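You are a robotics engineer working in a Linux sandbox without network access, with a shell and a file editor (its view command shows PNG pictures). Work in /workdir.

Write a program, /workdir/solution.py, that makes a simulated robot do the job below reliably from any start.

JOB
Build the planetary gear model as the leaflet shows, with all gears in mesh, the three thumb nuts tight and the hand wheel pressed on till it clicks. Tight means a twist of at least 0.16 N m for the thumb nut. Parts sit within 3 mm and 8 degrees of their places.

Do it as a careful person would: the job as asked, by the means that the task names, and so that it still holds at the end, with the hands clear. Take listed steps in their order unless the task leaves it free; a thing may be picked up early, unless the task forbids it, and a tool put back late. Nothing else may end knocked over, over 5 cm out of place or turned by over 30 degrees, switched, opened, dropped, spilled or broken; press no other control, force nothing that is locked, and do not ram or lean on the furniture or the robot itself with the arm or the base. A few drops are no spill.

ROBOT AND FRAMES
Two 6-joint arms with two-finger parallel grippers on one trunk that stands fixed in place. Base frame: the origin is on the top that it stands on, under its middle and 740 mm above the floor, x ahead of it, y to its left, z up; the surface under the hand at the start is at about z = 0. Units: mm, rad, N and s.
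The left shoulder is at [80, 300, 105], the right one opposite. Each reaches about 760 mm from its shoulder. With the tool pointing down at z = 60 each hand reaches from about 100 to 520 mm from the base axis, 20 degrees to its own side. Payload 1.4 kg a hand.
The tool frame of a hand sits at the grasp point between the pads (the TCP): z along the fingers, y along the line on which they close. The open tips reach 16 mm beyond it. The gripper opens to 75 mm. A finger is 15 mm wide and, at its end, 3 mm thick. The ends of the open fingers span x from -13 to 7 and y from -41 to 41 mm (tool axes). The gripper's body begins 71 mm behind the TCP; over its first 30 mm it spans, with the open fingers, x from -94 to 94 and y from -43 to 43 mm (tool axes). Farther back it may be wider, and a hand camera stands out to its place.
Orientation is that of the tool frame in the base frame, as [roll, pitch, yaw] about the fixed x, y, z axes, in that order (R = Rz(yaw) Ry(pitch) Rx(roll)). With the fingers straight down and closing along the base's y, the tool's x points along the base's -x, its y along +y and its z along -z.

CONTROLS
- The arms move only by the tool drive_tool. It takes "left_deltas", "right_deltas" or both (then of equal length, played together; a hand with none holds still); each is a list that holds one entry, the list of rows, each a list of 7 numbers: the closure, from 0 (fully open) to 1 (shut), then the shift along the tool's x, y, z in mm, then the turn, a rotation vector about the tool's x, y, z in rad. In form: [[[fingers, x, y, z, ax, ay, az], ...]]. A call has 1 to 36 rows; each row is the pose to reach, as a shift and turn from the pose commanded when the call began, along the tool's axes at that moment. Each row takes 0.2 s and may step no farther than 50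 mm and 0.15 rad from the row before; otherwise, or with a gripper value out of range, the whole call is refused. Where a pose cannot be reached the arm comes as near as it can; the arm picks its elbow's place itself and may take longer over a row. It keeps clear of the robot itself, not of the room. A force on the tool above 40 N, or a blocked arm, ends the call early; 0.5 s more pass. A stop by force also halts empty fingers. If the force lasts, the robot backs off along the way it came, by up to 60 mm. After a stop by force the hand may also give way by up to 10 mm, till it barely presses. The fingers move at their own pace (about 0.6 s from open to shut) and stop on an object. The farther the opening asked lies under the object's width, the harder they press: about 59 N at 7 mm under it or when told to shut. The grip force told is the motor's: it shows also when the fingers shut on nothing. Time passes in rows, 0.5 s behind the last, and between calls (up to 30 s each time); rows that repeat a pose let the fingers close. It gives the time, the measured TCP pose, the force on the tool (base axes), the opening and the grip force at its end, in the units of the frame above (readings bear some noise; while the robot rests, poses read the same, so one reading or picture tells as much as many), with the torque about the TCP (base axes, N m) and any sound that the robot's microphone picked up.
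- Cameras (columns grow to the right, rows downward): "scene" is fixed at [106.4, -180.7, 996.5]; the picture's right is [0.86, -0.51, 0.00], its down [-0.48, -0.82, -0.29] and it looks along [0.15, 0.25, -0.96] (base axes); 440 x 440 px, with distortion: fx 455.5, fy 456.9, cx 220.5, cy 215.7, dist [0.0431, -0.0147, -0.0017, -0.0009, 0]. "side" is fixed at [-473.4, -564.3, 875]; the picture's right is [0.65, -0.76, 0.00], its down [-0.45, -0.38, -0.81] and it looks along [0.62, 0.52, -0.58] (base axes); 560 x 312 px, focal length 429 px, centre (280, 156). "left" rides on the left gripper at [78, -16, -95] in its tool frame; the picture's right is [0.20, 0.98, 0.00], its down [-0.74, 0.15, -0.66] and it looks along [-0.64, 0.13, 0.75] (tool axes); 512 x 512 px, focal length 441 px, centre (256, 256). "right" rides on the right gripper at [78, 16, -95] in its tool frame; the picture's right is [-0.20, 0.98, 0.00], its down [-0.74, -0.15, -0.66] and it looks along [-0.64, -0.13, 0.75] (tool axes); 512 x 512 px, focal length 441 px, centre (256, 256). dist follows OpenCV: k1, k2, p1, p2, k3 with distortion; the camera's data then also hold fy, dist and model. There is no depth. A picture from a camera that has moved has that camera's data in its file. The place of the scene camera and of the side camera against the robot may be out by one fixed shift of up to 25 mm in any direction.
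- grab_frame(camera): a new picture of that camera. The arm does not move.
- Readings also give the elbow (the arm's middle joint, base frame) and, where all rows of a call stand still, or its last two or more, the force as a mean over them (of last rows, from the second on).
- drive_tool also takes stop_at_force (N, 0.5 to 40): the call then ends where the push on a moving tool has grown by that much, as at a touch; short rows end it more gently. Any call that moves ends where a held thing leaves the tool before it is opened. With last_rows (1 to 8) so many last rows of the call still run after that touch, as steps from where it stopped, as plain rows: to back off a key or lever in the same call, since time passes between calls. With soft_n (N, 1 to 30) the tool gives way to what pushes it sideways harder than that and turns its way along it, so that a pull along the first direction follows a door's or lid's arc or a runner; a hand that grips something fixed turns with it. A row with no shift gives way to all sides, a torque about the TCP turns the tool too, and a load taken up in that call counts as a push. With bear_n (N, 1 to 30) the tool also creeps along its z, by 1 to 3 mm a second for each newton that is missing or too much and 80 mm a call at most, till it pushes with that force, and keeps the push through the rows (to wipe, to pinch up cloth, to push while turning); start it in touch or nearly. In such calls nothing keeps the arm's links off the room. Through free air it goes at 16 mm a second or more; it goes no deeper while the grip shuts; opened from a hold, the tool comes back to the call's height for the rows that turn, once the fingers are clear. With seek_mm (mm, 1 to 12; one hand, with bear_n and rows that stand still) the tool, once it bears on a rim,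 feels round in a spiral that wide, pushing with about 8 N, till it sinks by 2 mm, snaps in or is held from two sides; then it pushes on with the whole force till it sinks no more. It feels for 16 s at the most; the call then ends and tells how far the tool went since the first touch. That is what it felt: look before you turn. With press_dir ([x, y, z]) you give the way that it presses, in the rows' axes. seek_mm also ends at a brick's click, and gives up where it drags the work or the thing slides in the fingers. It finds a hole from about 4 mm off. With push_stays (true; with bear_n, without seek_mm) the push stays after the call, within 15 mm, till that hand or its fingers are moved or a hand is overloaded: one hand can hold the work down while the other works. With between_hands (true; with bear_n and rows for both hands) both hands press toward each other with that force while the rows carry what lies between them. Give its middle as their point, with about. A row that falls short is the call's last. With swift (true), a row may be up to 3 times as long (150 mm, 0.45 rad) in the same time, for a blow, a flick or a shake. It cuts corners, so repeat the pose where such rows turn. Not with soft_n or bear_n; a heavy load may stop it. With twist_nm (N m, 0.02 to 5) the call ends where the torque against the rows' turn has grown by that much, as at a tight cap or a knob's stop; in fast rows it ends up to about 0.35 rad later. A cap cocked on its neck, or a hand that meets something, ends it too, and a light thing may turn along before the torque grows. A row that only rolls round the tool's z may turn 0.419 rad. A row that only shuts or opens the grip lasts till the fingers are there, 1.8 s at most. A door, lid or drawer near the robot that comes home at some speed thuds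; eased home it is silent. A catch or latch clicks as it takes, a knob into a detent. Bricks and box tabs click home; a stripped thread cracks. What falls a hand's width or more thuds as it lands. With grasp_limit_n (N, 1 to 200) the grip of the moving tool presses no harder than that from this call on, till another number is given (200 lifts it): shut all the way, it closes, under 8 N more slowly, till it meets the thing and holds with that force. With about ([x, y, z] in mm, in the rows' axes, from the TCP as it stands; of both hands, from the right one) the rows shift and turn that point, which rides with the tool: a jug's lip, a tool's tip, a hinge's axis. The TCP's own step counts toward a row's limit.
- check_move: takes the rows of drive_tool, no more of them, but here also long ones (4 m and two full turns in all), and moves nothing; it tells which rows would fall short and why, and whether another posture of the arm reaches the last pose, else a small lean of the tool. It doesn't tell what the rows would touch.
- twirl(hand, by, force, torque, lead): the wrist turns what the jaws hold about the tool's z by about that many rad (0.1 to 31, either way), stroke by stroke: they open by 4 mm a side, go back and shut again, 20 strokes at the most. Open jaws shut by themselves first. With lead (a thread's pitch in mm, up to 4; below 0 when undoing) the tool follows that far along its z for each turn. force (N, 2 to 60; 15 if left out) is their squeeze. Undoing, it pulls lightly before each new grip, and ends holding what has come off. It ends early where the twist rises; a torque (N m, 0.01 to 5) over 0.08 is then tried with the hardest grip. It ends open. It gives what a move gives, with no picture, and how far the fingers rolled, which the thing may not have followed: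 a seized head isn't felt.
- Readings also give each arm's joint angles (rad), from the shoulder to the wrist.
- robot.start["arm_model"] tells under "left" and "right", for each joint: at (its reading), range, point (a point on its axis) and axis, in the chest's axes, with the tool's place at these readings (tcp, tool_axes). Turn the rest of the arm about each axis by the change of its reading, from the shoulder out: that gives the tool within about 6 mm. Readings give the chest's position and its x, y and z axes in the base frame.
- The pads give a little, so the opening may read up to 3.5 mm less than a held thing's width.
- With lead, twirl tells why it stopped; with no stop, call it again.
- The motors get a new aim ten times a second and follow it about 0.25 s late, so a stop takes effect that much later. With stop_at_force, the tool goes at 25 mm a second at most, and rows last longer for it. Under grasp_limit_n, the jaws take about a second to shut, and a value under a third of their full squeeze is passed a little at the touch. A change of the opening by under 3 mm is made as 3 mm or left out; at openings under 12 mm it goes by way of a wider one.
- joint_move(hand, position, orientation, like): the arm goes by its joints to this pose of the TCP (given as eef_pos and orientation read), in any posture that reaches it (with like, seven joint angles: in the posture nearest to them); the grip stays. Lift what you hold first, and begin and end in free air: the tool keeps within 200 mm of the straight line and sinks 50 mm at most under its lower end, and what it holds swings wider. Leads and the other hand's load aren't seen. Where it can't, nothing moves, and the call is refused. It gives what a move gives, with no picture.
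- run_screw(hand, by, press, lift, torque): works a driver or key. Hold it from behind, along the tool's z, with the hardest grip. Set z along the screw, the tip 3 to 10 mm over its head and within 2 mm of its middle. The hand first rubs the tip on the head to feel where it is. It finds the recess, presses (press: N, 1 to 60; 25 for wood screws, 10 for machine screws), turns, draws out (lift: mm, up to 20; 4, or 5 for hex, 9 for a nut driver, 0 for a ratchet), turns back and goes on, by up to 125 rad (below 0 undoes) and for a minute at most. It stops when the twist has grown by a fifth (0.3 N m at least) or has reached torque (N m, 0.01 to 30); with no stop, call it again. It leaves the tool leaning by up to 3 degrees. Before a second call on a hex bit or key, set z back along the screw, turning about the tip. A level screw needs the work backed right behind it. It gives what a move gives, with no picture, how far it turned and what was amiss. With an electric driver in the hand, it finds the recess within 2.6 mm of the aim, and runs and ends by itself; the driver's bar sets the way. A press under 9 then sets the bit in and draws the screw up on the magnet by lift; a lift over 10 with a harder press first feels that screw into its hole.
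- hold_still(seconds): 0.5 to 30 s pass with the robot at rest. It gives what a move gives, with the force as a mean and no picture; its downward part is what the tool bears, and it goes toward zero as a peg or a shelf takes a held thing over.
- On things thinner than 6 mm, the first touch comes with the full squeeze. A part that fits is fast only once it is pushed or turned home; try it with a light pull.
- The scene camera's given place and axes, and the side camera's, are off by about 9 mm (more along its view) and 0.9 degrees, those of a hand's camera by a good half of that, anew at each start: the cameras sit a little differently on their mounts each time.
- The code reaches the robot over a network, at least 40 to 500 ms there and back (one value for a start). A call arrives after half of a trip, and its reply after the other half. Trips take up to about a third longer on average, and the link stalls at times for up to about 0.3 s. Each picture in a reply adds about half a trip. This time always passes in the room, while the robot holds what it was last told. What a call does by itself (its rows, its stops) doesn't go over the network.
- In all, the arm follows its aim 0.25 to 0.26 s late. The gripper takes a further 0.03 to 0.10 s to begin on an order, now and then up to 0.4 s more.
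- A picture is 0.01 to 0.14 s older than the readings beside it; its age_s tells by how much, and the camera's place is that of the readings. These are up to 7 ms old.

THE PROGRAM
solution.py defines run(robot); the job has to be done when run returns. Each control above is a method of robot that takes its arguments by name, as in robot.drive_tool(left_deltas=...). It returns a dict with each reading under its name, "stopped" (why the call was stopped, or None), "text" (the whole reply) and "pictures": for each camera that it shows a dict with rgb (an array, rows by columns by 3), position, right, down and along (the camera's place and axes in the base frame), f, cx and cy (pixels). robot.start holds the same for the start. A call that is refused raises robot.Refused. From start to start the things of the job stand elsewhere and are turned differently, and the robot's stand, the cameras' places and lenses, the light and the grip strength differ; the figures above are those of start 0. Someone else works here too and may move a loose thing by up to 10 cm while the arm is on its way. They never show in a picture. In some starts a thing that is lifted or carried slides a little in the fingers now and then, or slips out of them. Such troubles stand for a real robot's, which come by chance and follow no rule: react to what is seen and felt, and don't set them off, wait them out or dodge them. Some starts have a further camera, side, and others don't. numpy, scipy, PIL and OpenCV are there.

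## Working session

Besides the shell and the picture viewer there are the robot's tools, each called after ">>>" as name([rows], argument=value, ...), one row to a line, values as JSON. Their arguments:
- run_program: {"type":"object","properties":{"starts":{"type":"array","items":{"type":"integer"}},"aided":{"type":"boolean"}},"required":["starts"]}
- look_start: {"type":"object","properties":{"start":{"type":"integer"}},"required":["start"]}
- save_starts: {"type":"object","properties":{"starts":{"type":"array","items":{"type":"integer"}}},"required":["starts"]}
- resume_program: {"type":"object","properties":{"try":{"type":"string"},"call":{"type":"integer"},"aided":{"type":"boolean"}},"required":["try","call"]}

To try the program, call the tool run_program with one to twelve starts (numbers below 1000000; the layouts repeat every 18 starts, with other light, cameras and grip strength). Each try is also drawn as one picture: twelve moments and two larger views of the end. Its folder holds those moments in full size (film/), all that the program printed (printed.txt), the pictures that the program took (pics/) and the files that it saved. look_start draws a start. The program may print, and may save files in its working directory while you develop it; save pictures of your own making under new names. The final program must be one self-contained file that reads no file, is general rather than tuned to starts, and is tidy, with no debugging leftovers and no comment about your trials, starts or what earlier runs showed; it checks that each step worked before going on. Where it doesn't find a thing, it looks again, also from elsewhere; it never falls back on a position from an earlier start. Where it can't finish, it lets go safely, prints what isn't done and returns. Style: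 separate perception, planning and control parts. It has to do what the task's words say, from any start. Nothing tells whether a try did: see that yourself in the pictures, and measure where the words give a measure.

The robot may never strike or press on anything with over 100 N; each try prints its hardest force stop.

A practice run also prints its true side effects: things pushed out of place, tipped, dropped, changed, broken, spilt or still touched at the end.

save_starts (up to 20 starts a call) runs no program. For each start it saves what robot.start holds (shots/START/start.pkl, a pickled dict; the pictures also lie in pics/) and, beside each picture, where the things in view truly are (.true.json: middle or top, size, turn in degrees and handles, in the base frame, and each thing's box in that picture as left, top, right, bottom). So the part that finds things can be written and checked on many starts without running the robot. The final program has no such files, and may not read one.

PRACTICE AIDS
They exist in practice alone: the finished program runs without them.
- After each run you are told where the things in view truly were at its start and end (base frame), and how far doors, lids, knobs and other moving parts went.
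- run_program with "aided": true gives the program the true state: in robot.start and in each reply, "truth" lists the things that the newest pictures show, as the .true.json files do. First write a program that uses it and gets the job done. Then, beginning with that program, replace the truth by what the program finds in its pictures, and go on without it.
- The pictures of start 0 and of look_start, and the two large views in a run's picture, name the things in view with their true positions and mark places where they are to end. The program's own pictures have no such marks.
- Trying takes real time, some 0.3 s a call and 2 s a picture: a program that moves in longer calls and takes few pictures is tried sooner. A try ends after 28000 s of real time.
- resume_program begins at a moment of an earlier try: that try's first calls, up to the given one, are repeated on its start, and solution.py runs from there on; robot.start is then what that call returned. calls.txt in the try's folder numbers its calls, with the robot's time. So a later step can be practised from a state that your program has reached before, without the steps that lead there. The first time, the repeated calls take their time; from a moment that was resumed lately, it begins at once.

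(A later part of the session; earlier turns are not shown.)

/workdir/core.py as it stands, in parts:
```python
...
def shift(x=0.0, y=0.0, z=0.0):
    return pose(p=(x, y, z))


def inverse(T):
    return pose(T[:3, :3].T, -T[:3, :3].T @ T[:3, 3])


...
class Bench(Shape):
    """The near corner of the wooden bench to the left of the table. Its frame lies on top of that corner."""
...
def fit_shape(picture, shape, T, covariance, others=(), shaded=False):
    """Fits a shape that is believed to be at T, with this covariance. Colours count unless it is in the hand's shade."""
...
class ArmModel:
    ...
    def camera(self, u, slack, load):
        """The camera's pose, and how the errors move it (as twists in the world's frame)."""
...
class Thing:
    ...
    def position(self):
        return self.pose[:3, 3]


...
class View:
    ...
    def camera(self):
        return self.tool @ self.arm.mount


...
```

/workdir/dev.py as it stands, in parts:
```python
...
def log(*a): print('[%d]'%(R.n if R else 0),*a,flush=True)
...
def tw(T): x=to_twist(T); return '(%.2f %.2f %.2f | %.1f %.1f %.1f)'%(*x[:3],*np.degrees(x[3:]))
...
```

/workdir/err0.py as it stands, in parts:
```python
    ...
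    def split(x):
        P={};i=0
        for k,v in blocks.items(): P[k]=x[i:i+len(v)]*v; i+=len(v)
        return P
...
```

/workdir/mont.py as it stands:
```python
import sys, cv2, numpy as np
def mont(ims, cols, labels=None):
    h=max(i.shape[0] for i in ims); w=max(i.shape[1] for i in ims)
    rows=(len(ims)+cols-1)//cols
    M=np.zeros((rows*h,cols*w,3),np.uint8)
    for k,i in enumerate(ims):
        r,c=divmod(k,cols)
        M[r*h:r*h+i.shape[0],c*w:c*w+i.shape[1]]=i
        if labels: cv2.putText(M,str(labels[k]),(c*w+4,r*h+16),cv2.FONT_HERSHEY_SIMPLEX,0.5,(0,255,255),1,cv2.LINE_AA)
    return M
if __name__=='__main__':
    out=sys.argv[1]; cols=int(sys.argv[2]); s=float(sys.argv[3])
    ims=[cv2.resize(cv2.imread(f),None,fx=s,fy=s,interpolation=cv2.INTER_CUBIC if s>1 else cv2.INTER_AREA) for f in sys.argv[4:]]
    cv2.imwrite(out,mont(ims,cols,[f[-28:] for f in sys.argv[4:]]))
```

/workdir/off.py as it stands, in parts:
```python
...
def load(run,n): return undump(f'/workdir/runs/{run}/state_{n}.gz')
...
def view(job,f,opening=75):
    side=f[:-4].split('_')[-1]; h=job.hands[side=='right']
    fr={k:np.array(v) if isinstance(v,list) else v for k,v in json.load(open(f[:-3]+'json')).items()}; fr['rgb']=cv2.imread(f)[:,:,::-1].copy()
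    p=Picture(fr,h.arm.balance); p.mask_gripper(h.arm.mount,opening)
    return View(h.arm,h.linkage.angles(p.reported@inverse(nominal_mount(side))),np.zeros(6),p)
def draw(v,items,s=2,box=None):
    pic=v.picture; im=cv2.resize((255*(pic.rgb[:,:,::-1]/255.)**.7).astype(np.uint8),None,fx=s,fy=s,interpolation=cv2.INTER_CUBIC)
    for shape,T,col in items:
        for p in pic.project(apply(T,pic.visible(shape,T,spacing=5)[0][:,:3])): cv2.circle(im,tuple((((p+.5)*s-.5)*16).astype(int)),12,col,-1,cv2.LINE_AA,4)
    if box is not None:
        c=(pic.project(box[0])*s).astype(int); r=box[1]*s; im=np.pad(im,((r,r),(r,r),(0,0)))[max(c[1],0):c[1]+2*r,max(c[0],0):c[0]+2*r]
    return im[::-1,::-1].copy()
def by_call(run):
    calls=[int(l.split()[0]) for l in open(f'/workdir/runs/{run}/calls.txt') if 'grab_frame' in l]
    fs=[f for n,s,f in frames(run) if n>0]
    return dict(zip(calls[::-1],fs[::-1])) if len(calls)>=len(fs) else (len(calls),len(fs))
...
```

>>> run_program(starts=[105,102,101,108,109,111,112,114])

```text
start 105: the program ran to its end; ended at 290 s after 189 calls; force stops 0; side effects: none; picture: runs/044_start105/film.png
truly, at the start (base frame, mm): slate gear base middle [267.0, 207.0, 38.0], turned -91.0 degrees; gear spacer middle [225.0, 69.0, 10.0], turned -91.0 degrees; gear spacer middle [223.0, 9.0, 10.0], turned -91.0 degrees; gear spacer middle [222.0, -51.0, 10.0], turned -91.0 degrees; gear spacer middle [108.0, -130.0, 4.0], turned -174.0 degrees; planet bearing middle [283.0, 68.0, 18.0], turned -91.0 degrees; planet gear middle [242.0, 543.0, 12.0], turned -90.0 degrees; pillar sleeve middle [341.0, 66.0, 15.0], turned -91.0 degrees; planet bearing middle [281.0, 8.0, 18.0], turned -91.0 degrees; planet gear middle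 [242.0, 471.0, 12.0], turned -90.0 degrees; pillar sleeve middle [339.0, 6.0, 15.0], turned -91.0 degrees; planet bearing middle [280.0, -52.0, 18.0], turned -91.0 degrees; planet gear middle [242.0, 399.0, 12.0], turned -90.0 degrees; pillar sleeve middle [338.0, -54.0, 15.0], turned -91.0 degrees; sun gear middle [59.0, 427.0, 23.0], turned 105.0 degrees; ring gear middle [370.0, 493.0, 16.0], turned -90.0 degrees
truly, at the end (base frame, mm): slate gear base middle [267.0, 207.0, 38.0], turned -91.0 degrees; gear spacer middle [225.0, 69.0, 10.0], turned -91.0 degrees; gear spacer middle [223.0, 9.0, 10.0], turned -91.0 degrees; gear spacer middle [222.0, -51.0, 10.0], turned -91.0 degrees; gear spacer middle [108.0, -130.0, 4.0], turned -174.0 degrees; planet bearing middle [283.0, 68.0, 18.0], turned -91.0 degrees; planet gear middle [242.0, 543.0, 12.0], turned -90.0 degrees; pillar sleeve middle [341.0, 66.0, 15.0], turned -91.0 degrees; planet bearing middle [281.0, 8.0, 18.0], turned -91.0 degrees; planet gear middle [242.0, 471.0, 12.0], turned -90.0 degrees; pillar sleeve middle [339.0, 6.0, 15.0], turned -91.0 degrees; planet bearing middle [280.0, -52.0, 18.0], turned -91.0 degrees; planet gear middle [242.0, 399.0, 12.0], turned -90.0 degrees; pillar sleeve middle [338.0, -54.0, 15.0], turned -91.0 degrees; sun gear middle [129.0, 159.0, 23.0], turned 44.0 degrees; ring gear middle [370.0, 493.0, 16.0], turned -90.0 degrees
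left: 1 ['sun gear'] troubles 0 t=290 cpu=75 real=410 mem=369

start 102: the program ran to its end; ended at 420 s after 220 calls; force stops 0; side effects: none; picture: runs/044_start102/film.png
truly, at the start (base frame, mm): slate gear base middle [286.0, 198.0, 38.0], turned -97.0 degrees; gear spacer middle [428.0, -185.0, 8.0], turned 100.0 degrees; gear spacer middle [230.0, -15.0, 10.0], turned -90.0 degrees; gear spacer middle [230.0, -75.0, 10.0], turned -90.0 degrees; gear spacer middle [48.0, -154.0, 4.0], turned 31.0 degrees; planet bearing middle [288.0, 45.0, 18.0], turned -90.0 degrees; planet gear middle [262.0, 572.0, 12.0], turned 4.0 degrees; planet bearing middle [288.0, -15.0, 18.0], turned -90.0 degrees; planet gear middle [242.0, 471.0, 12.0], turned -90.0 degrees; pillar sleeve middle [346.0, -15.0, 15.0], turned -90.0 degrees; planet bearing middle [288.0, -75.0, 18.0], turned -90.0 degrees; planet gear middle [242.0, 399.0, 12.0], turned -90.0 degrees; pillar sleeve middle [346.0, -75.0, 15.0], turned -90.0 degrees; sun gear middle [159.0, 388.0, 23.0], turned -138.0 degrees; ring gear middle [427.0, 499.0, 16.0], turned -86.0 degrees; gear bridge middle [375.0, 357.0, 23.0], turned -90.0 degrees
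truly, at the end (base frame, mm): slate gear base middle [286.0, 198.0, 38.0], turned -97.0 degrees; gear spacer middle [428.0, -185.0, 8.0], turned 100.0 degrees; gear spacer middle [230.0, -15.0, 10.0], turned -90.0 degrees; gear spacer middle [230.0, -75.0, 10.0], turned -90.0 degrees; gear spacer middle [48.0, -154.0, 4.0], turned 31.0 degrees; planet bearing middle [288.0, 45.0, 18.0], turned -90.0 degrees; planet gear middle [146.0, 175.0, 6.0], turned 136.0 degrees; planet bearing middle [288.0, -15.0, 18.0], turned -90.0 degrees; planet gear middle [242.0, 471.0, 12.0], turned -90.0 degrees; pillar sleeve middle [346.0, -15.0, 15.0], turned -90.0 degrees; planet bearing middle [288.0, -75.0, 18.0], turned -90.0 degrees; planet gear middle [242.0, 399.0, 12.0], turned -90.0 degrees; pillar sleeve middle [346.0, -75.0, 15.0], turned -90.0 degrees; sun gear middle [159.0, 388.0, 23.0], turned -138.0 degrees; ring gear middle [427.0, 499.0, 16.0], turned -86.0 degrees; gear bridge middle [375.0, 357.0, 23.0], turned -90.0 degrees
left: 1 ['planet gear on post 1'] troubles 0 t=419 cpu=79 real=510 mem=273

start 101: the program ran to its end; ended at 463 s after 268 calls; force stops 0; side effects: none; picture: runs/044_start101/film.png
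truly, at the start (base frame, mm): slate gear base middle [314.0, 50.0, 38.0], turned -92.0 degrees; gear spacer middle [280.0, -105.0, 10.0], turned -90.0 degrees; gear spacer middle [280.0, -165.0, 10.0], turned -90.0 degrees; gear spacer middle [280.0, -225.0, 10.0], turned -90.0 degrees; gear spacer middle [209.0, -375.0, 4.0], turned -174.0 degrees; planet bearing middle [338.0, -105.0, 18.0], turned -90.0 degrees; planet gear middle [307.0, 394.0, 12.0], turned -90.0 degrees; pillar sleeve middle [396.0, -105.0, 15.0], turned -90.0 degrees; planet bearing middle [338.0, -165.0, 18.0], turned -90.0 degrees; planet gear middle [306.0, 322.0, 12.0], turned -90.0 degrees; pillar sleeve middle [396.0, -165.0, 15.0], turned -90.0 degrees; planet bearing middle [338.0, -225.0, 18.0], turned -90.0 degrees; planet gear middle [306.0, 250.0, 12.0], turned -90.0 degrees; pillar sleeve middle [396.0, -225.0, 15.0], turned -90.0 degrees; sun gear middle [196.0, 288.0, 23.0], turned -54.0 degrees; ring gear middle [434.0, 344.0, 16.0], turned -90.0 degrees
truly, at the end (base frame, mm): slate gear base middle [314.0, 50.0, 38.0], turned -92.0 degrees; gear spacer middle [280.0, -105.0, 10.0], turned -90.0 degrees; gear spacer middle [280.0, -165.0, 10.0], turned -90.0 degrees; gear spacer middle [280.0, -225.0, 10.0], turned -90.0 degrees; gear spacer middle [209.0, -375.0, 4.0], turned -174.0 degrees; planet bearing middle [338.0, -105.0, 18.0], turned -90.0 degrees; planet gear middle [307.0, 394.0, 12.0], turned -90.0 degrees; pillar sleeve middle [396.0, -105.0, 15.0], turned -90.0 degrees; planet bearing middle [338.0, -165.0, 18.0], turned -90.0 degrees; planet gear middle [306.0, 322.0, 12.0], turned -90.0 degrees; pillar sleeve middle [396.0, -165.0, 15.0], turned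 -90.0 degrees; planet bearing middle [338.0, -225.0, 18.0], turned -90.0 degrees; planet gear middle [306.0, 250.0, 12.0], turned -90.0 degrees; pillar sleeve middle [396.0, -225.0, 15.0], turned -90.0 degrees; sun gear middle [179.0, 134.0, 23.0], turned -1.0 degrees; ring gear middle [434.0, 344.0, 16.0], turned -90.0 degrees
left: 1 ['sun gear'] troubles 0 t=462 cpu=89 real=593 mem=247

start 108: the program ran to its end; ended at 345 s after 223 calls; force stops 0; side effects: none; picture: runs/044_start108/film.png
truly, at the start (base frame, mm): slate gear base middle [330.0, 148.0, 38.0], turned -83.0 degrees; gear spacer middle [280.0, -5.0, 10.0], turned -90.0 degrees; gear spacer middle [280.0, -65.0, 10.0], turned -90.0 degrees; gear spacer middle [280.0, -125.0, 10.0], turned -90.0 degrees; gear spacer middle [280.0, -185.0, 10.0], turned -90.0 degrees; planet bearing middle [338.0, -5.0, 18.0], turned -90.0 degrees; planet gear middle [293.0, 529.0, 10.0], turned -148.0 degrees; pillar sleeve middle [396.0, -5.0, 15.0], turned -90.0 degrees; planet bearing middle [338.0, -65.0, 18.0], turned -90.0 degrees; planet gear middle [292.0, 421.0, 12.0], turned -90.0 degrees; pillar sleeve middle [396.0, -65.0, 15.0], turned -90.0 degrees; planet bearing middle [338.0, -125.0, 18.0], turned -90.0 degrees; planet gear middle [292.0, 349.0, 12.0], turned -90.0 degrees; pillar sleeve middle [396.0, -125.0, 15.0], turned -90.0 degrees; sun gear middle [220.0, 368.0, 26.0], turned -123.0 degrees; ring gear middle [420.0, 443.0, 16.0], turned -90.0 degrees
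truly, at the end (base frame, mm): slate gear base middle [330.0, 148.0, 38.0], turned -83.0 degrees; gear spacer middle [280.0, -5.0, 10.0], turned -90.0 degrees; gear spacer middle [280.0, -65.0, 10.0], turned -90.0 degrees; gear spacer middle [280.0, -125.0, 10.0], turned -90.0 degrees; gear spacer middle [280.0, -185.0, 10.0], turned -90.0 degrees; planet bearing middle [338.0, -5.0, 18.0], turned -90.0 degrees; planet gear middle [293.0, 529.0, 10.0], turned -148.0 degrees; pillar sleeve middle [396.0, -5.0, 15.0], turned -90.0 degrees; planet bearing middle [338.0, -65.0, 18.0], turned -90.0 degrees; planet gear middle [292.0, 421.0, 12.0], turned -90.0 degrees; pillar sleeve middle [396.0, -65.0, 15.0], turned -90.0 degrees; planet bearing middle [338.0, -125.0, 18.0], turned -90.0 degrees; planet gear middle [292.0, 349.0, 12.0], turned -90.0 degrees; pillar sleeve middle [396.0, -125.0, 15.0], turned -90.0 degrees; sun gear middle [220.0, 368.0, 26.0], turned -123.0 degrees; ring gear middle [420.0, 443.0, 16.0], turned -90.0 degrees
left: 1 ['thumb nut on post 1'] troubles 0 t=345 cpu=84 real=491 mem=337

start 109: the program ran to its end; ended at 383 s after 244 calls; force stops 0; side effects: none; picture: runs/044_start109/film.png
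truly, at the start (base frame, mm): slate gear base middle [321.0, 35.0, 38.0], turned -86.0 degrees; gear spacer middle [280.0, -105.0, 10.0], turned -90.0 degrees; gear spacer middle [280.0, -165.0, 10.0], turned -90.0 degrees; gear spacer middle [280.0, -225.0, 10.0], turned -90.0 degrees; gear spacer middle [203.0, -327.0, 4.0], turned 108.0 degrees; planet bearing middle [338.0, -105.0, 18.0], turned -90.0 degrees; planet gear middle [292.0, 393.0, 12.0], turned -90.0 degrees; pillar sleeve middle [396.0, -105.0, 15.0], turned -90.0 degrees; planet bearing middle [338.0, -165.0, 18.0], turned -90.0 degrees; planet gear middle [292.0, 321.0, 12.0], turned -90.0 degrees; pillar sleeve middle [396.0, -165.0, 15.0], turned -90.0 degrees; planet bearing middle [338.0, -225.0, 18.0], turned -90.0 degrees; planet gear middle [341.0, 237.0, 12.0], turned 166.0 degrees; pillar sleeve middle [396.0, -225.0, 15.0], turned -90.0 degrees; sun gear middle [137.0, 191.0, 23.0], turned 41.0 degrees; ring gear middle [420.0, 343.0, 16.0], turned -90.0 degrees
truly, at the end (base frame, mm): slate gear base middle [321.0, 35.0, 38.0], turned -86.0 degrees; gear spacer middle [280.0, -105.0, 10.0], turned -90.0 degrees; gear spacer middle [280.0, -165.0, 10.0], turned -90.0 degrees; gear spacer middle [280.0, -225.0, 10.0], turned -90.0 degrees; gear spacer middle [203.0, -327.0, 4.0], turned 108.0 degrees; planet bearing middle [338.0, -105.0, 18.0], turned -90.0 degrees; planet gear middle [292.0, 393.0, 12.0], turned -90.0 degrees; pillar sleeve middle [396.0, -105.0, 15.0], turned -90.0 degrees; planet bearing middle [338.0, -165.0, 18.0], turned -90.0 degrees; planet gear middle [292.0, 321.0, 12.0], turned -90.0 degrees; pillar sleeve middle [396.0, -165.0, 15.0], turned -90.0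 degrees; planet bearing middle [338.0, -225.0, 18.0], turned -90.0 degrees; planet gear middle [341.0, 237.0, 12.0], turned 166.0 degrees; pillar sleeve middle [396.0, -225.0, 15.0], turned -90.0 degrees; sun gear middle [137.0, 191.0, 23.0], turned 41.0 degrees; ring gear middle [420.0, 343.0, 16.0], turned -90.0 degrees
left: 1 ['thumb nut on post 1'] troubles 0 t=383 cpu=87 real=519 mem=261

start 111: the program ran to its end; ended at 384 s after 237 calls; force stops 0; side effects: none; picture: runs/044_start111/film.png
truly, at the start (base frame, mm): slate gear base middle [315.0, 44.0, 38.0], turned -80.0 degrees; gear spacer middle [280.0, -105.0, 10.0], turned -90.0 degrees; gear spacer middle [280.0, -165.0, 10.0], turned -90.0 degrees; gear spacer middle [280.0, -225.0, 10.0], turned -90.0 degrees; gear spacer middle [255.0, -327.0, 10.0], turned -40.0 degrees; planet bearing middle [338.0, -105.0, 18.0], turned -90.0 degrees; planet gear middle [292.0, 393.0, 12.0], turned -90.0 degrees; pillar sleeve middle [396.0, -105.0, 15.0], turned -90.0 degrees; planet bearing middle [338.0, -165.0, 18.0], turned -90.0 degrees; planet gear middle [292.0, 321.0, 12.0], turned -90.0 degrees; pillar sleeve middle [396.0, -165.0, 15.0], turned -90.0 degrees; planet bearing middle [338.0, -225.0, 18.0], turned -90.0 degrees; planet gear middle [369.0, 234.0, 12.0], turned -106.0 degrees; pillar sleeve middle [396.0, -225.0, 15.0], turned -90.0 degrees; sun gear middle [197.0, 223.0, 23.0], turned 90.0 degrees; ring gear middle [420.0, 343.0, 16.0], turned -90.0 degrees
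truly, at the end (base frame, mm): slate gear base middle [315.0, 44.0, 38.0], turned -80.0 degrees; gear spacer middle [280.0, -105.0, 10.0], turned -90.0 degrees; gear spacer middle [280.0, -165.0, 10.0], turned -90.0 degrees; gear spacer middle [280.0, -225.0, 10.0], turned -90.0 degrees; gear spacer middle [255.0, -327.0, 10.0], turned -40.0 degrees; planet bearing middle [338.0, -105.0, 18.0], turned -90.0 degrees; planet gear middle [292.0, 393.0, 12.0], turned -90.0 degrees; pillar sleeve middle [396.0, -105.0, 15.0], turned -90.0 degrees; planet bearing middle [338.0, -165.0, 18.0], turned -90.0 degrees; planet gear middle [292.0, 321.0, 12.0], turned -90.0 degrees; pillar sleeve middle [396.0, -165.0, 15.0], turned -90.0 degrees; planet bearing middle [338.0, -225.0, 18.0], turned -90.0 degrees; planet gear middle [369.0, 234.0, 12.0], turned -106.0 degrees; pillar sleeve middle [396.0, -225.0, 15.0], turned -90.0 degrees; sun gear middle [197.0, 223.0, 23.0], turned 90.0 degrees; ring gear middle [420.0, 343.0, 16.0], turned -90.0 degrees
left: 1 ['hand wheel'] troubles 0 t=384 cpu=86 real=494 mem=237

start 112: the program ran to its end; ended at 379 s after 209 calls; force stops 0; side effects: none; picture: runs/044_start112/film.png
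truly, at the start (base frame, mm): slate gear base middle [314.0, 42.0, 38.0], turned -85.0 degrees; gear spacer middle [369.0, -339.0, 4.0], turned -24.0 degrees; gear spacer middle [280.0, -165.0, 10.0], turned -90.0 degrees; gear spacer middle [280.0, -225.0, 10.0], turned -90.0 degrees; gear spacer middle [283.0, -341.0, 4.0], turned -131.0 degrees; planet bearing middle [338.0, -105.0, 18.0], turned -90.0 degrees; planet gear middle [292.0, 393.0, 12.0], turned -90.0 degrees; pillar sleeve middle [396.0, -105.0, 15.0], turned -90.0 degrees; planet bearing middle [338.0, -165.0, 18.0], turned -90.0 degrees; planet gear middle [292.0, 321.0, 12.0], turned -90.0 degrees; pillar sleeve middle [396.0, -165.0, 15.0], turned -90.0 degrees; planet bearing middle [338.0, -225.0, 18.0], turned -90.0 degrees; planet gear middle [292.0, 249.0, 12.0], turned -90.0 degrees; pillar sleeve middle [396.0, -225.0, 15.0], turned -90.0 degrees; sun gear middle [156.0, 243.0, 23.0], turned 20.0 degrees; ring gear middle [420.0, 343.0, 16.0], turned -90.0 degrees
truly, at the end (base frame, mm): slate gear base middle [314.0, 42.0, 38.0], turned -85.0 degrees; gear spacer middle [369.0, -339.0, 4.0], turned -24.0 degrees; gear spacer middle [280.0, -165.0, 10.0], turned -90.0 degrees; gear spacer middle [280.0, -225.0, 10.0], turned -90.0 degrees; gear spacer middle [283.0, -341.0, 4.0], turned -131.0 degrees; planet bearing middle [338.0, -105.0, 18.0], turned -90.0 degrees; planet gear middle [292.0, 393.0, 12.0], turned -90.0 degrees; pillar sleeve middle [396.0, -105.0, 15.0], turned -90.0 degrees; planet bearing middle [338.0, -165.0, 18.0], turned -90.0 degrees; planet gear middle [292.0, 321.0, 12.0], turned -90.0 degrees; pillar sleeve middle [396.0, -165.0, 15.0], turned -90.0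 degrees; planet bearing middle [338.0, -225.0, 18.0], turned -90.0 degrees; planet gear middle [163.0, 163.0, 6.0], turned -90.0 degrees; pillar sleeve middle [396.0, -225.0, 15.0], turned -90.0 degrees; sun gear middle [156.0, 243.0, 23.0], turned 20.0 degrees; ring gear middle [420.0, 343.0, 16.0], turned -90.0 degrees
left: 1 ['planet gear on post 1'] troubles 0 t=379 cpu=79 real=479 mem=247

start 114: the program ran to its end; ended at 410 s after 256 calls; force stops 0; side effects: none; picture: runs/044_start114/film.png
truly, at the start (base frame, mm): slate gear base middle [320.0, 42.0, 38.0], turned -91.0 degrees; gear spacer middle [280.0, -105.0, 10.0], turned -90.0 degrees; gear spacer middle [280.0, -165.0, 10.0], turned -90.0 degrees; gear spacer middle [280.0, -225.0, 10.0], turned -90.0 degrees; gear spacer middle [205.0, -337.0, 4.0], turned -47.0 degrees; planet bearing middle [338.0, -105.0, 18.0], turned -90.0 degrees; planet gear middle [292.0, 393.0, 12.0], turned -90.0 degrees; pillar sleeve middle [396.0, -105.0, 15.0], turned -90.0 degrees; planet bearing middle [338.0, -165.0, 18.0], turned -90.0 degrees; planet gear middle [292.0, 321.0, 12.0], turned -90.0 degrees; pillar sleeve middle [396.0, -165.0, 15.0], turned -90.0 degrees; planet bearing middle [338.0, -225.0, 18.0], turned -90.0 degrees; planet gear middle [292.0, 249.0, 12.0], turned -90.0 degrees; pillar sleeve middle [396.0, -225.0, 15.0], turned -90.0 degrees; sun gear middle [197.0, 293.0, 23.0], turned -19.0 degrees; ring gear middle [420.0, 343.0, 16.0], turned -90.0 degrees
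truly, at the end (base frame, mm): slate gear base middle [320.0, 42.0, 38.0], turned -91.0 degrees; gear spacer middle [280.0, -105.0, 10.0], turned -90.0 degrees; gear spacer middle [280.0, -165.0, 10.0], turned -90.0 degrees; gear spacer middle [280.0, -225.0, 10.0], turned -90.0 degrees; gear spacer middle [205.0, -337.0, 4.0], turned -47.0 degrees; planet bearing middle [338.0, -105.0, 18.0], turned -90.0 degrees; planet gear middle [292.0, 393.0, 12.0], turned -90.0 degrees; pillar sleeve middle [396.0, -105.0, 15.0], turned -90.0 degrees; planet bearing middle [338.0, -165.0, 18.0], turned -90.0 degrees; planet gear middle [292.0, 321.0, 12.0], turned -90.0 degrees; pillar sleeve middle [396.0, -165.0, 15.0], turned -90.0 degrees; planet bearing middle [338.0, -225.0, 18.0], turned -90.0 degrees; planet gear middle [177.0, -96.0, 6.0], turned -30.0 degrees; pillar sleeve middle [396.0, -225.0, 15.0], turned -90.0 degrees; sun gear middle [197.0, 293.0, 23.0], turned -19.0 degrees; ring gear middle [420.0, 343.0, 16.0], turned -90.0 degrees
left: 1 ['planet gear on post 1'] troubles 0 t=410 cpu=92 real=543 mem=243
```

```bash
cd /workdir; for s in 105 102 101 108 109 111 112 114; do echo "--- $s"; grep -h "BENCH\|TOPPLE\|take \|TROUBLE\|HELD UP\|!!\|  ->\|] base" runs/044_start$s/log.txt | awk '/\] base/{f=1; print substr($0,1,110); next} /BENCH/||f{print substr($0,1,170)}'; done
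```

```text
--- 105
[25] BENCH True [ 11.05 406.49] 0.47
[151] base (280.98 208.63 25.17 | 0.0 0.2 -0.1) bench [  0.64 410.67  91.83] 4.0 lacking [] bearing(298,70,14.
[151] take left sun gea(70,428,-0.1 t0|0.81/3) cost 7.4 RELAY [138.   2.   0.] t0 w29 tilt 0.20
[166] take left sun gea(138,1,0.0 t0|1.00/1) cost 1.6  tilt 0.00
[180] HELD UPRIGHT sun gear
--- 102
[25] BENCH True [ -7.62 406.3 ] 0.52
[182] base (277.38 199.01 25.15 | -0.1 0.1 -7.1) bench [  0.51 412.35  91.85] 4.0 lacking [] bearing(279,45,13
[182] take left planet (256,571,5.6 t16|2.17/15) cost 9.4 RELAY [114.   2.   0.] t0 w40 tilt 0.16
[199] take left planet (113,1,0.0 t0|1.00/1) cost 1.4  tilt 0.00
[211] HELD UPRIGHT planet gear on post 1
--- 101
[27] BENCH True [  9.03 392.12] 0.35
[190] base (314.96 52.06 25.41 | -0.1 0.1 -0.8) bench [ -1.53 407.99  91.59] 4.0 lacking [] bearing(341,-103,1
[190] TOPPLE sun gea(193,288,0.1 t0|1.42/5) -> 79
[190] take left sun gea(193,288,0.1 t0|1.42/5) cost 41.9 RELAY [174.19 160.18  17.67] t79 w40 tilt 0.60
[217]   -> sun gea(179,180,24.7 t117|0.59/4)
[217] TOPPLED sun gea(179,180,24.7 t117|0.59/4)
[217] take left sun gea(179,180,24.7 t117|0.59/4) cost 19.7 RELAY [183.77 196.06  11.39] t39 w40 tilt 0.75
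[248]   -> sun gea(190,213,0.0 t0|1.25/7)
[248] take left sun gea(190,213,0.0 t0|1.25/7) cost 1.8  tilt 0.00
[259] HELD UPRIGHT sun gear
--- 108
[25] BENCH True [  0.43 404.  ] 0.48
[130] base (322.55 145.73 25.13 | 0.0 0.1 7.6) bench [  5.25 414.65  91.87] 4.0 lacking [] bearing(332,-7,13.9
[130] TOPPLE thumb n(450,-126,5.8 t0|1.84/10) -> 77
[130] take right thumb n(450,-126,5.8 t0|1.84/10) cost 38.7 RELAY [ 181.39 -170.01   10.83] t77 w24 tilt 0.75
[155]   -> thumb n(182,-169,12.7 t90|0.62/5)
[155] TOPPLED thumb n(182,-169,12.7 t90|0.62/5)
[155] take right thumb n(182,-169,12.7 t90|0.62/5) cost 11.4 RELAY [ 193.03 -245.79    1.73] t13 w24 tilt 0.75
[187]   -> thumb n(191,-246,0.3 t0|0.92/5) thumb n(506,-239,-0.1 t0|0.89/4)
[187] take right thumb n(191,-246,0.3 t0|0.92/5) cost 5.1 RELAY [186.   2.   0.] t0 w24 tilt 0.00
[202] take left thumb n(186,3,0.0 t0|1.00/1) cost 1.2  tilt 0.00
[214] HELD UPRIGHT thumb nut on post 1
--- 109
[27] BENCH True [  5.44 396.55] 0.58
[112] base (317.28 30.78 25.28 | -0.1 0.0 3.8) bench [ -2.99 411.65  91.72] 4.0 lacking [] bearing(334,-109,13
[112] TOPPLE thumb n(452,-109,5.5 t0|1.32/6) -> 77
[112] take right thumb n(452,-109,5.5 t0|1.32/6) cost 38.9 RELAY [ 183.62 -169.09   10.84] t77 w24 tilt 0.75
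[137]   -> thumb n(185,-170,12.3 t90|0.41/5)
[137] TOPPLE thumb n(185,-170,12.3 t90|0.41/5) -> 169
[137] take right thumb n(185,-170,12.3 t90|0.41/5) cost 13.2 RELAY [ 186.   -242.19   19.89] t169 w24 tilt 0.60
[147] !! drive_tool None ['right hand out of reach, approached as far as the arm can']
[175]   -> thumb n(453,-229,5.9 t0|0.77/4) thumb n(188,-245,14.9 t179|1.55/8)
[175] TOPPLED thumb n(188,-245,14.9 t179|1.55/8)
[175] take right thumb n(188,-245,14.9 t179|1.55/8) cost 41.8 RELAY [ 185.92 -187.29   14.48] t101 w24 tilt 0.60
[200]   -> thumb n(193,-187,12.5 t90|0.73/5)
[200] take right thumb n(193,-187,12.5 t90|0.73/5) cost 13.2 RELAY [ 186.   -239.76    1.48] t11 w24 tilt 0.60
[224]   -> thumb n(187,-243,0.1 t0|0.88/5)
[224] take right thumb n(187,-243,0.1 t0|0.88/5) cost 2.5  tilt 0.20
[235] HELD UPRIGHT thumb nut on post 1
--- 111
[27] BENCH True [ 15.44 406.64] 0.53
[124] base (310.09 45.35 25.15 | -0.0 0.1 10.0) bench [  1.71 413.21  91.85] 4.0 lacking [] bearing(334,-104,1
[124] TOPPLE hand wh(417,-285,5.8 t0|2.81/11) -> 77
[124] take right hand wh(417,-285,5.8 t0|2.81/11) cost 38.6 RELAY [ 165.55 -163.34   18.49] t77 w44 tilt 0.75
[149]   -> hand wh(163,-155,0.9 t13|0.15/5)
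[165]   -> hand wh(162,-152,0.4 t0|0.77/4)
[165] TOPPLE hand wh(162,-152,0.4 t0|0.77/4) -> 77
[165] take right hand wh(162,-152,0.4 t0|0.77/4) cost 39.8 RELAY [ 162.02 -226.05   18.33] t77 w44 tilt 0.75
[191]   -> hand wh(161,-214,7.9 t47|0.70/5)
[191] TOPPLE hand wh(161,-214,7.9 t47|0.70/5) -> 67
[191] take right hand wh(161,-214,7.9 t47|0.70/5) cost 42.9 RELAY [ 162.68 -226.68   15.04] t67 w44 tilt 0.25
[201] !! drive_tool None ['right hand out of reach, approached as far as the arm can']
[217]   -> hand wh(159,-221,-0.3 t13|0.30/5)
[217] TOPPLED hand wh(159,-221,-0.3 t13|0.30/5)
[217] take right hand wh(159,-221,-0.3 t13|0.30/5) cost 2.4  tilt 0.16
[228] HELD UPRIGHT hand wheel
--- 112
[27] BENCH True [ 14.23 401.04] 0.63
[136] base (312.60 36.99 25.25 | -0.1 0.2 4.9) bench [  0.16 410.89  91.75] 4.0 lacking [] bearing(336,-110,14
[136] TOPPLE planet (291,244,6.0 t0|1.92/7) -> 77
[136] take left planet (291,244,6.0 t0|1.92/7) cost 40.3 RELAY [157.86 153.86  17.43] t77 w40 tilt 0.75
[163]   -> planet (157,158,24.9 t89|0.19/5)
[165] TOPPLED planet (158,157,24.2 t89|0.44/6)
[165] take left planet (158,157,24.2 t89|0.44/6) cost 11.3 RELAY [166.96  86.28   4.72] t10 w40 tilt 0.60
[189]   -> planet (173,85,0.2 t0|0.97/5)
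[189] take left planet (173,85,0.2 t0|0.97/5) cost 1.5  tilt 0.00
[200] HELD UPRIGHT planet gear on post 1
--- 114
[27] BENCH True [  6.35 393.65] 0.68
[128] base (323.84 41.98 25.26 | -0.1 0.1 -0.7) bench [ -3.79 407.93  91.74] 4.0 lacking [] bearing(341,-105,1
[128] TOPPLE planet (296,249,5.9 t0|1.49/5) -> 77
[128] take left planet (296,249,5.9 t0|1.49/5) cost 40.5 RELAY [175.86 177.86  17.43] t77 w40 tilt 0.75
[154]   -> planet (177,181,22.9 t90|0.21/5)
[156] TOPPLE planet (177,181,23.0 t90|0.65/6) -> 169
[156] take left planet (177,181,23.0 t90|0.65/6) cost 12.1 RELAY [185.7  108.87  16.5 ] t169 w40 tilt 0.60
[182]   -> planet (183,104,12.1 t179|0.61/5)
[182] TOPPLED planet (183,104,12.1 t179|0.61/5)
[182] take left planet (183,104,12.1 t179|0.61/5) cost 40.1 RELAY [190.12 126.18  19.9 ] t102 w40 tilt 0.75
[208]   -> planet (192,130,23.8 t90|0.64/5)
[208] take right planet (192,130,23.8 t90|0.64/5) cost 11.2 RELAY [ 180.35 -179.3     4.  ] t13 w40 tilt 0.75
[235]   -> planet (187,-176,0.1 t0|0.67/5)
[235] take right planet (187,-176,0.1 t0|0.67/5) cost 2.3  tilt 0.20
[247] HELD UPRIGHT planet gear on post 1
```

```bash
cd /workdir && cat > o23.py <<'EOF'
from off import *
from mont import mont
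ims=[];labs=[]
for s,peg in ((105,(242,471)),(102,(242,471)),(101,(306,322)),(108,(292,421)),(109,(292,321)),(111,(292,321)),(112,(292,321)),(114,(292,321))):
    run=f'044_start{s}'; n=min(int(f.split('_')[-1][:-3]) for f in glob.glob(f'runs/{run}/state_*')); job=load(run,n); sc=job.scene
    c=int([l for l in open(f'runs/{run}/log.txt') if 'BENCH' in l][0][1:3]); v=view(job,by_call(run)[c])
    P=[t for t in sc.parts if t.shape is PLANET and norm(t.position[:2]-peg)<25]; P=P[0].position[:2] if P else sc.base.position[:2]-(286,198)+peg
    B=shift(*P+(36,125),117) if s!=101 else shift(*P+(22,125),117)
    f=fit_shape(v.picture,Bench(),inverse(v.camera)@B,np.diag([14,12,2,.005,.005,.03])**2); T=v.camera@f.pose
    print(s,'%.2f'%f.score,'rel peg',(T[:2,3]-P).round(1),'rel base',(T[:2,3]-sc.base.position[:2]).round(1),tw(T))
    ims.append(draw(v,[(Bench(),f.pose,(0,255,0))],1)); labs.append(s)
cv2.imwrite('view/a.png',mont(ims,4,labs))
EOF
python3 o23.py
```

```text
105 0.38 rel peg [ 29.  131.3] rel base [  0.2 395.1] (281.17 603.73 115.09 | 0.1 0.1 0.4)
102 0.39 rel peg [ 35.  129.6] rel base [ -9.  402.6] (268.40 601.64 114.80 | 0.4 0.0 -0.4)
101 0.36 rel peg [ 13.3 123.3] rel base [  2.  395.6] (317.37 447.89 116.50 | 0.7 -0.0 1.8)
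108 0.45 rel peg [ 28.4 129.6] rel base [-11.8 402.4] (310.83 548.08 115.97 | 0.1 0.1 0.5)
109 0.33 rel peg [ 32.5 122.2] rel base [  2.9 408.4] (321.56 439.29 116.73 | 0.2 -0.0 2.2)
111 0.50 rel peg [ 31.7 127.8] rel base [  9.  404.6] (319.57 451.25 116.75 | 0.1 0.0 -0.3)
112 0.64 rel peg [ 33.2 121.7] rel base [ 11.2 401. ] (324.02 437.53 115.09 | 0.1 -0.1 1.3)
114 0.68 rel peg [ 31.5 118. ] rel base [  3.3 397.7] (326.59 439.73 116.52 | -0.0 -0.0 1.8)
```

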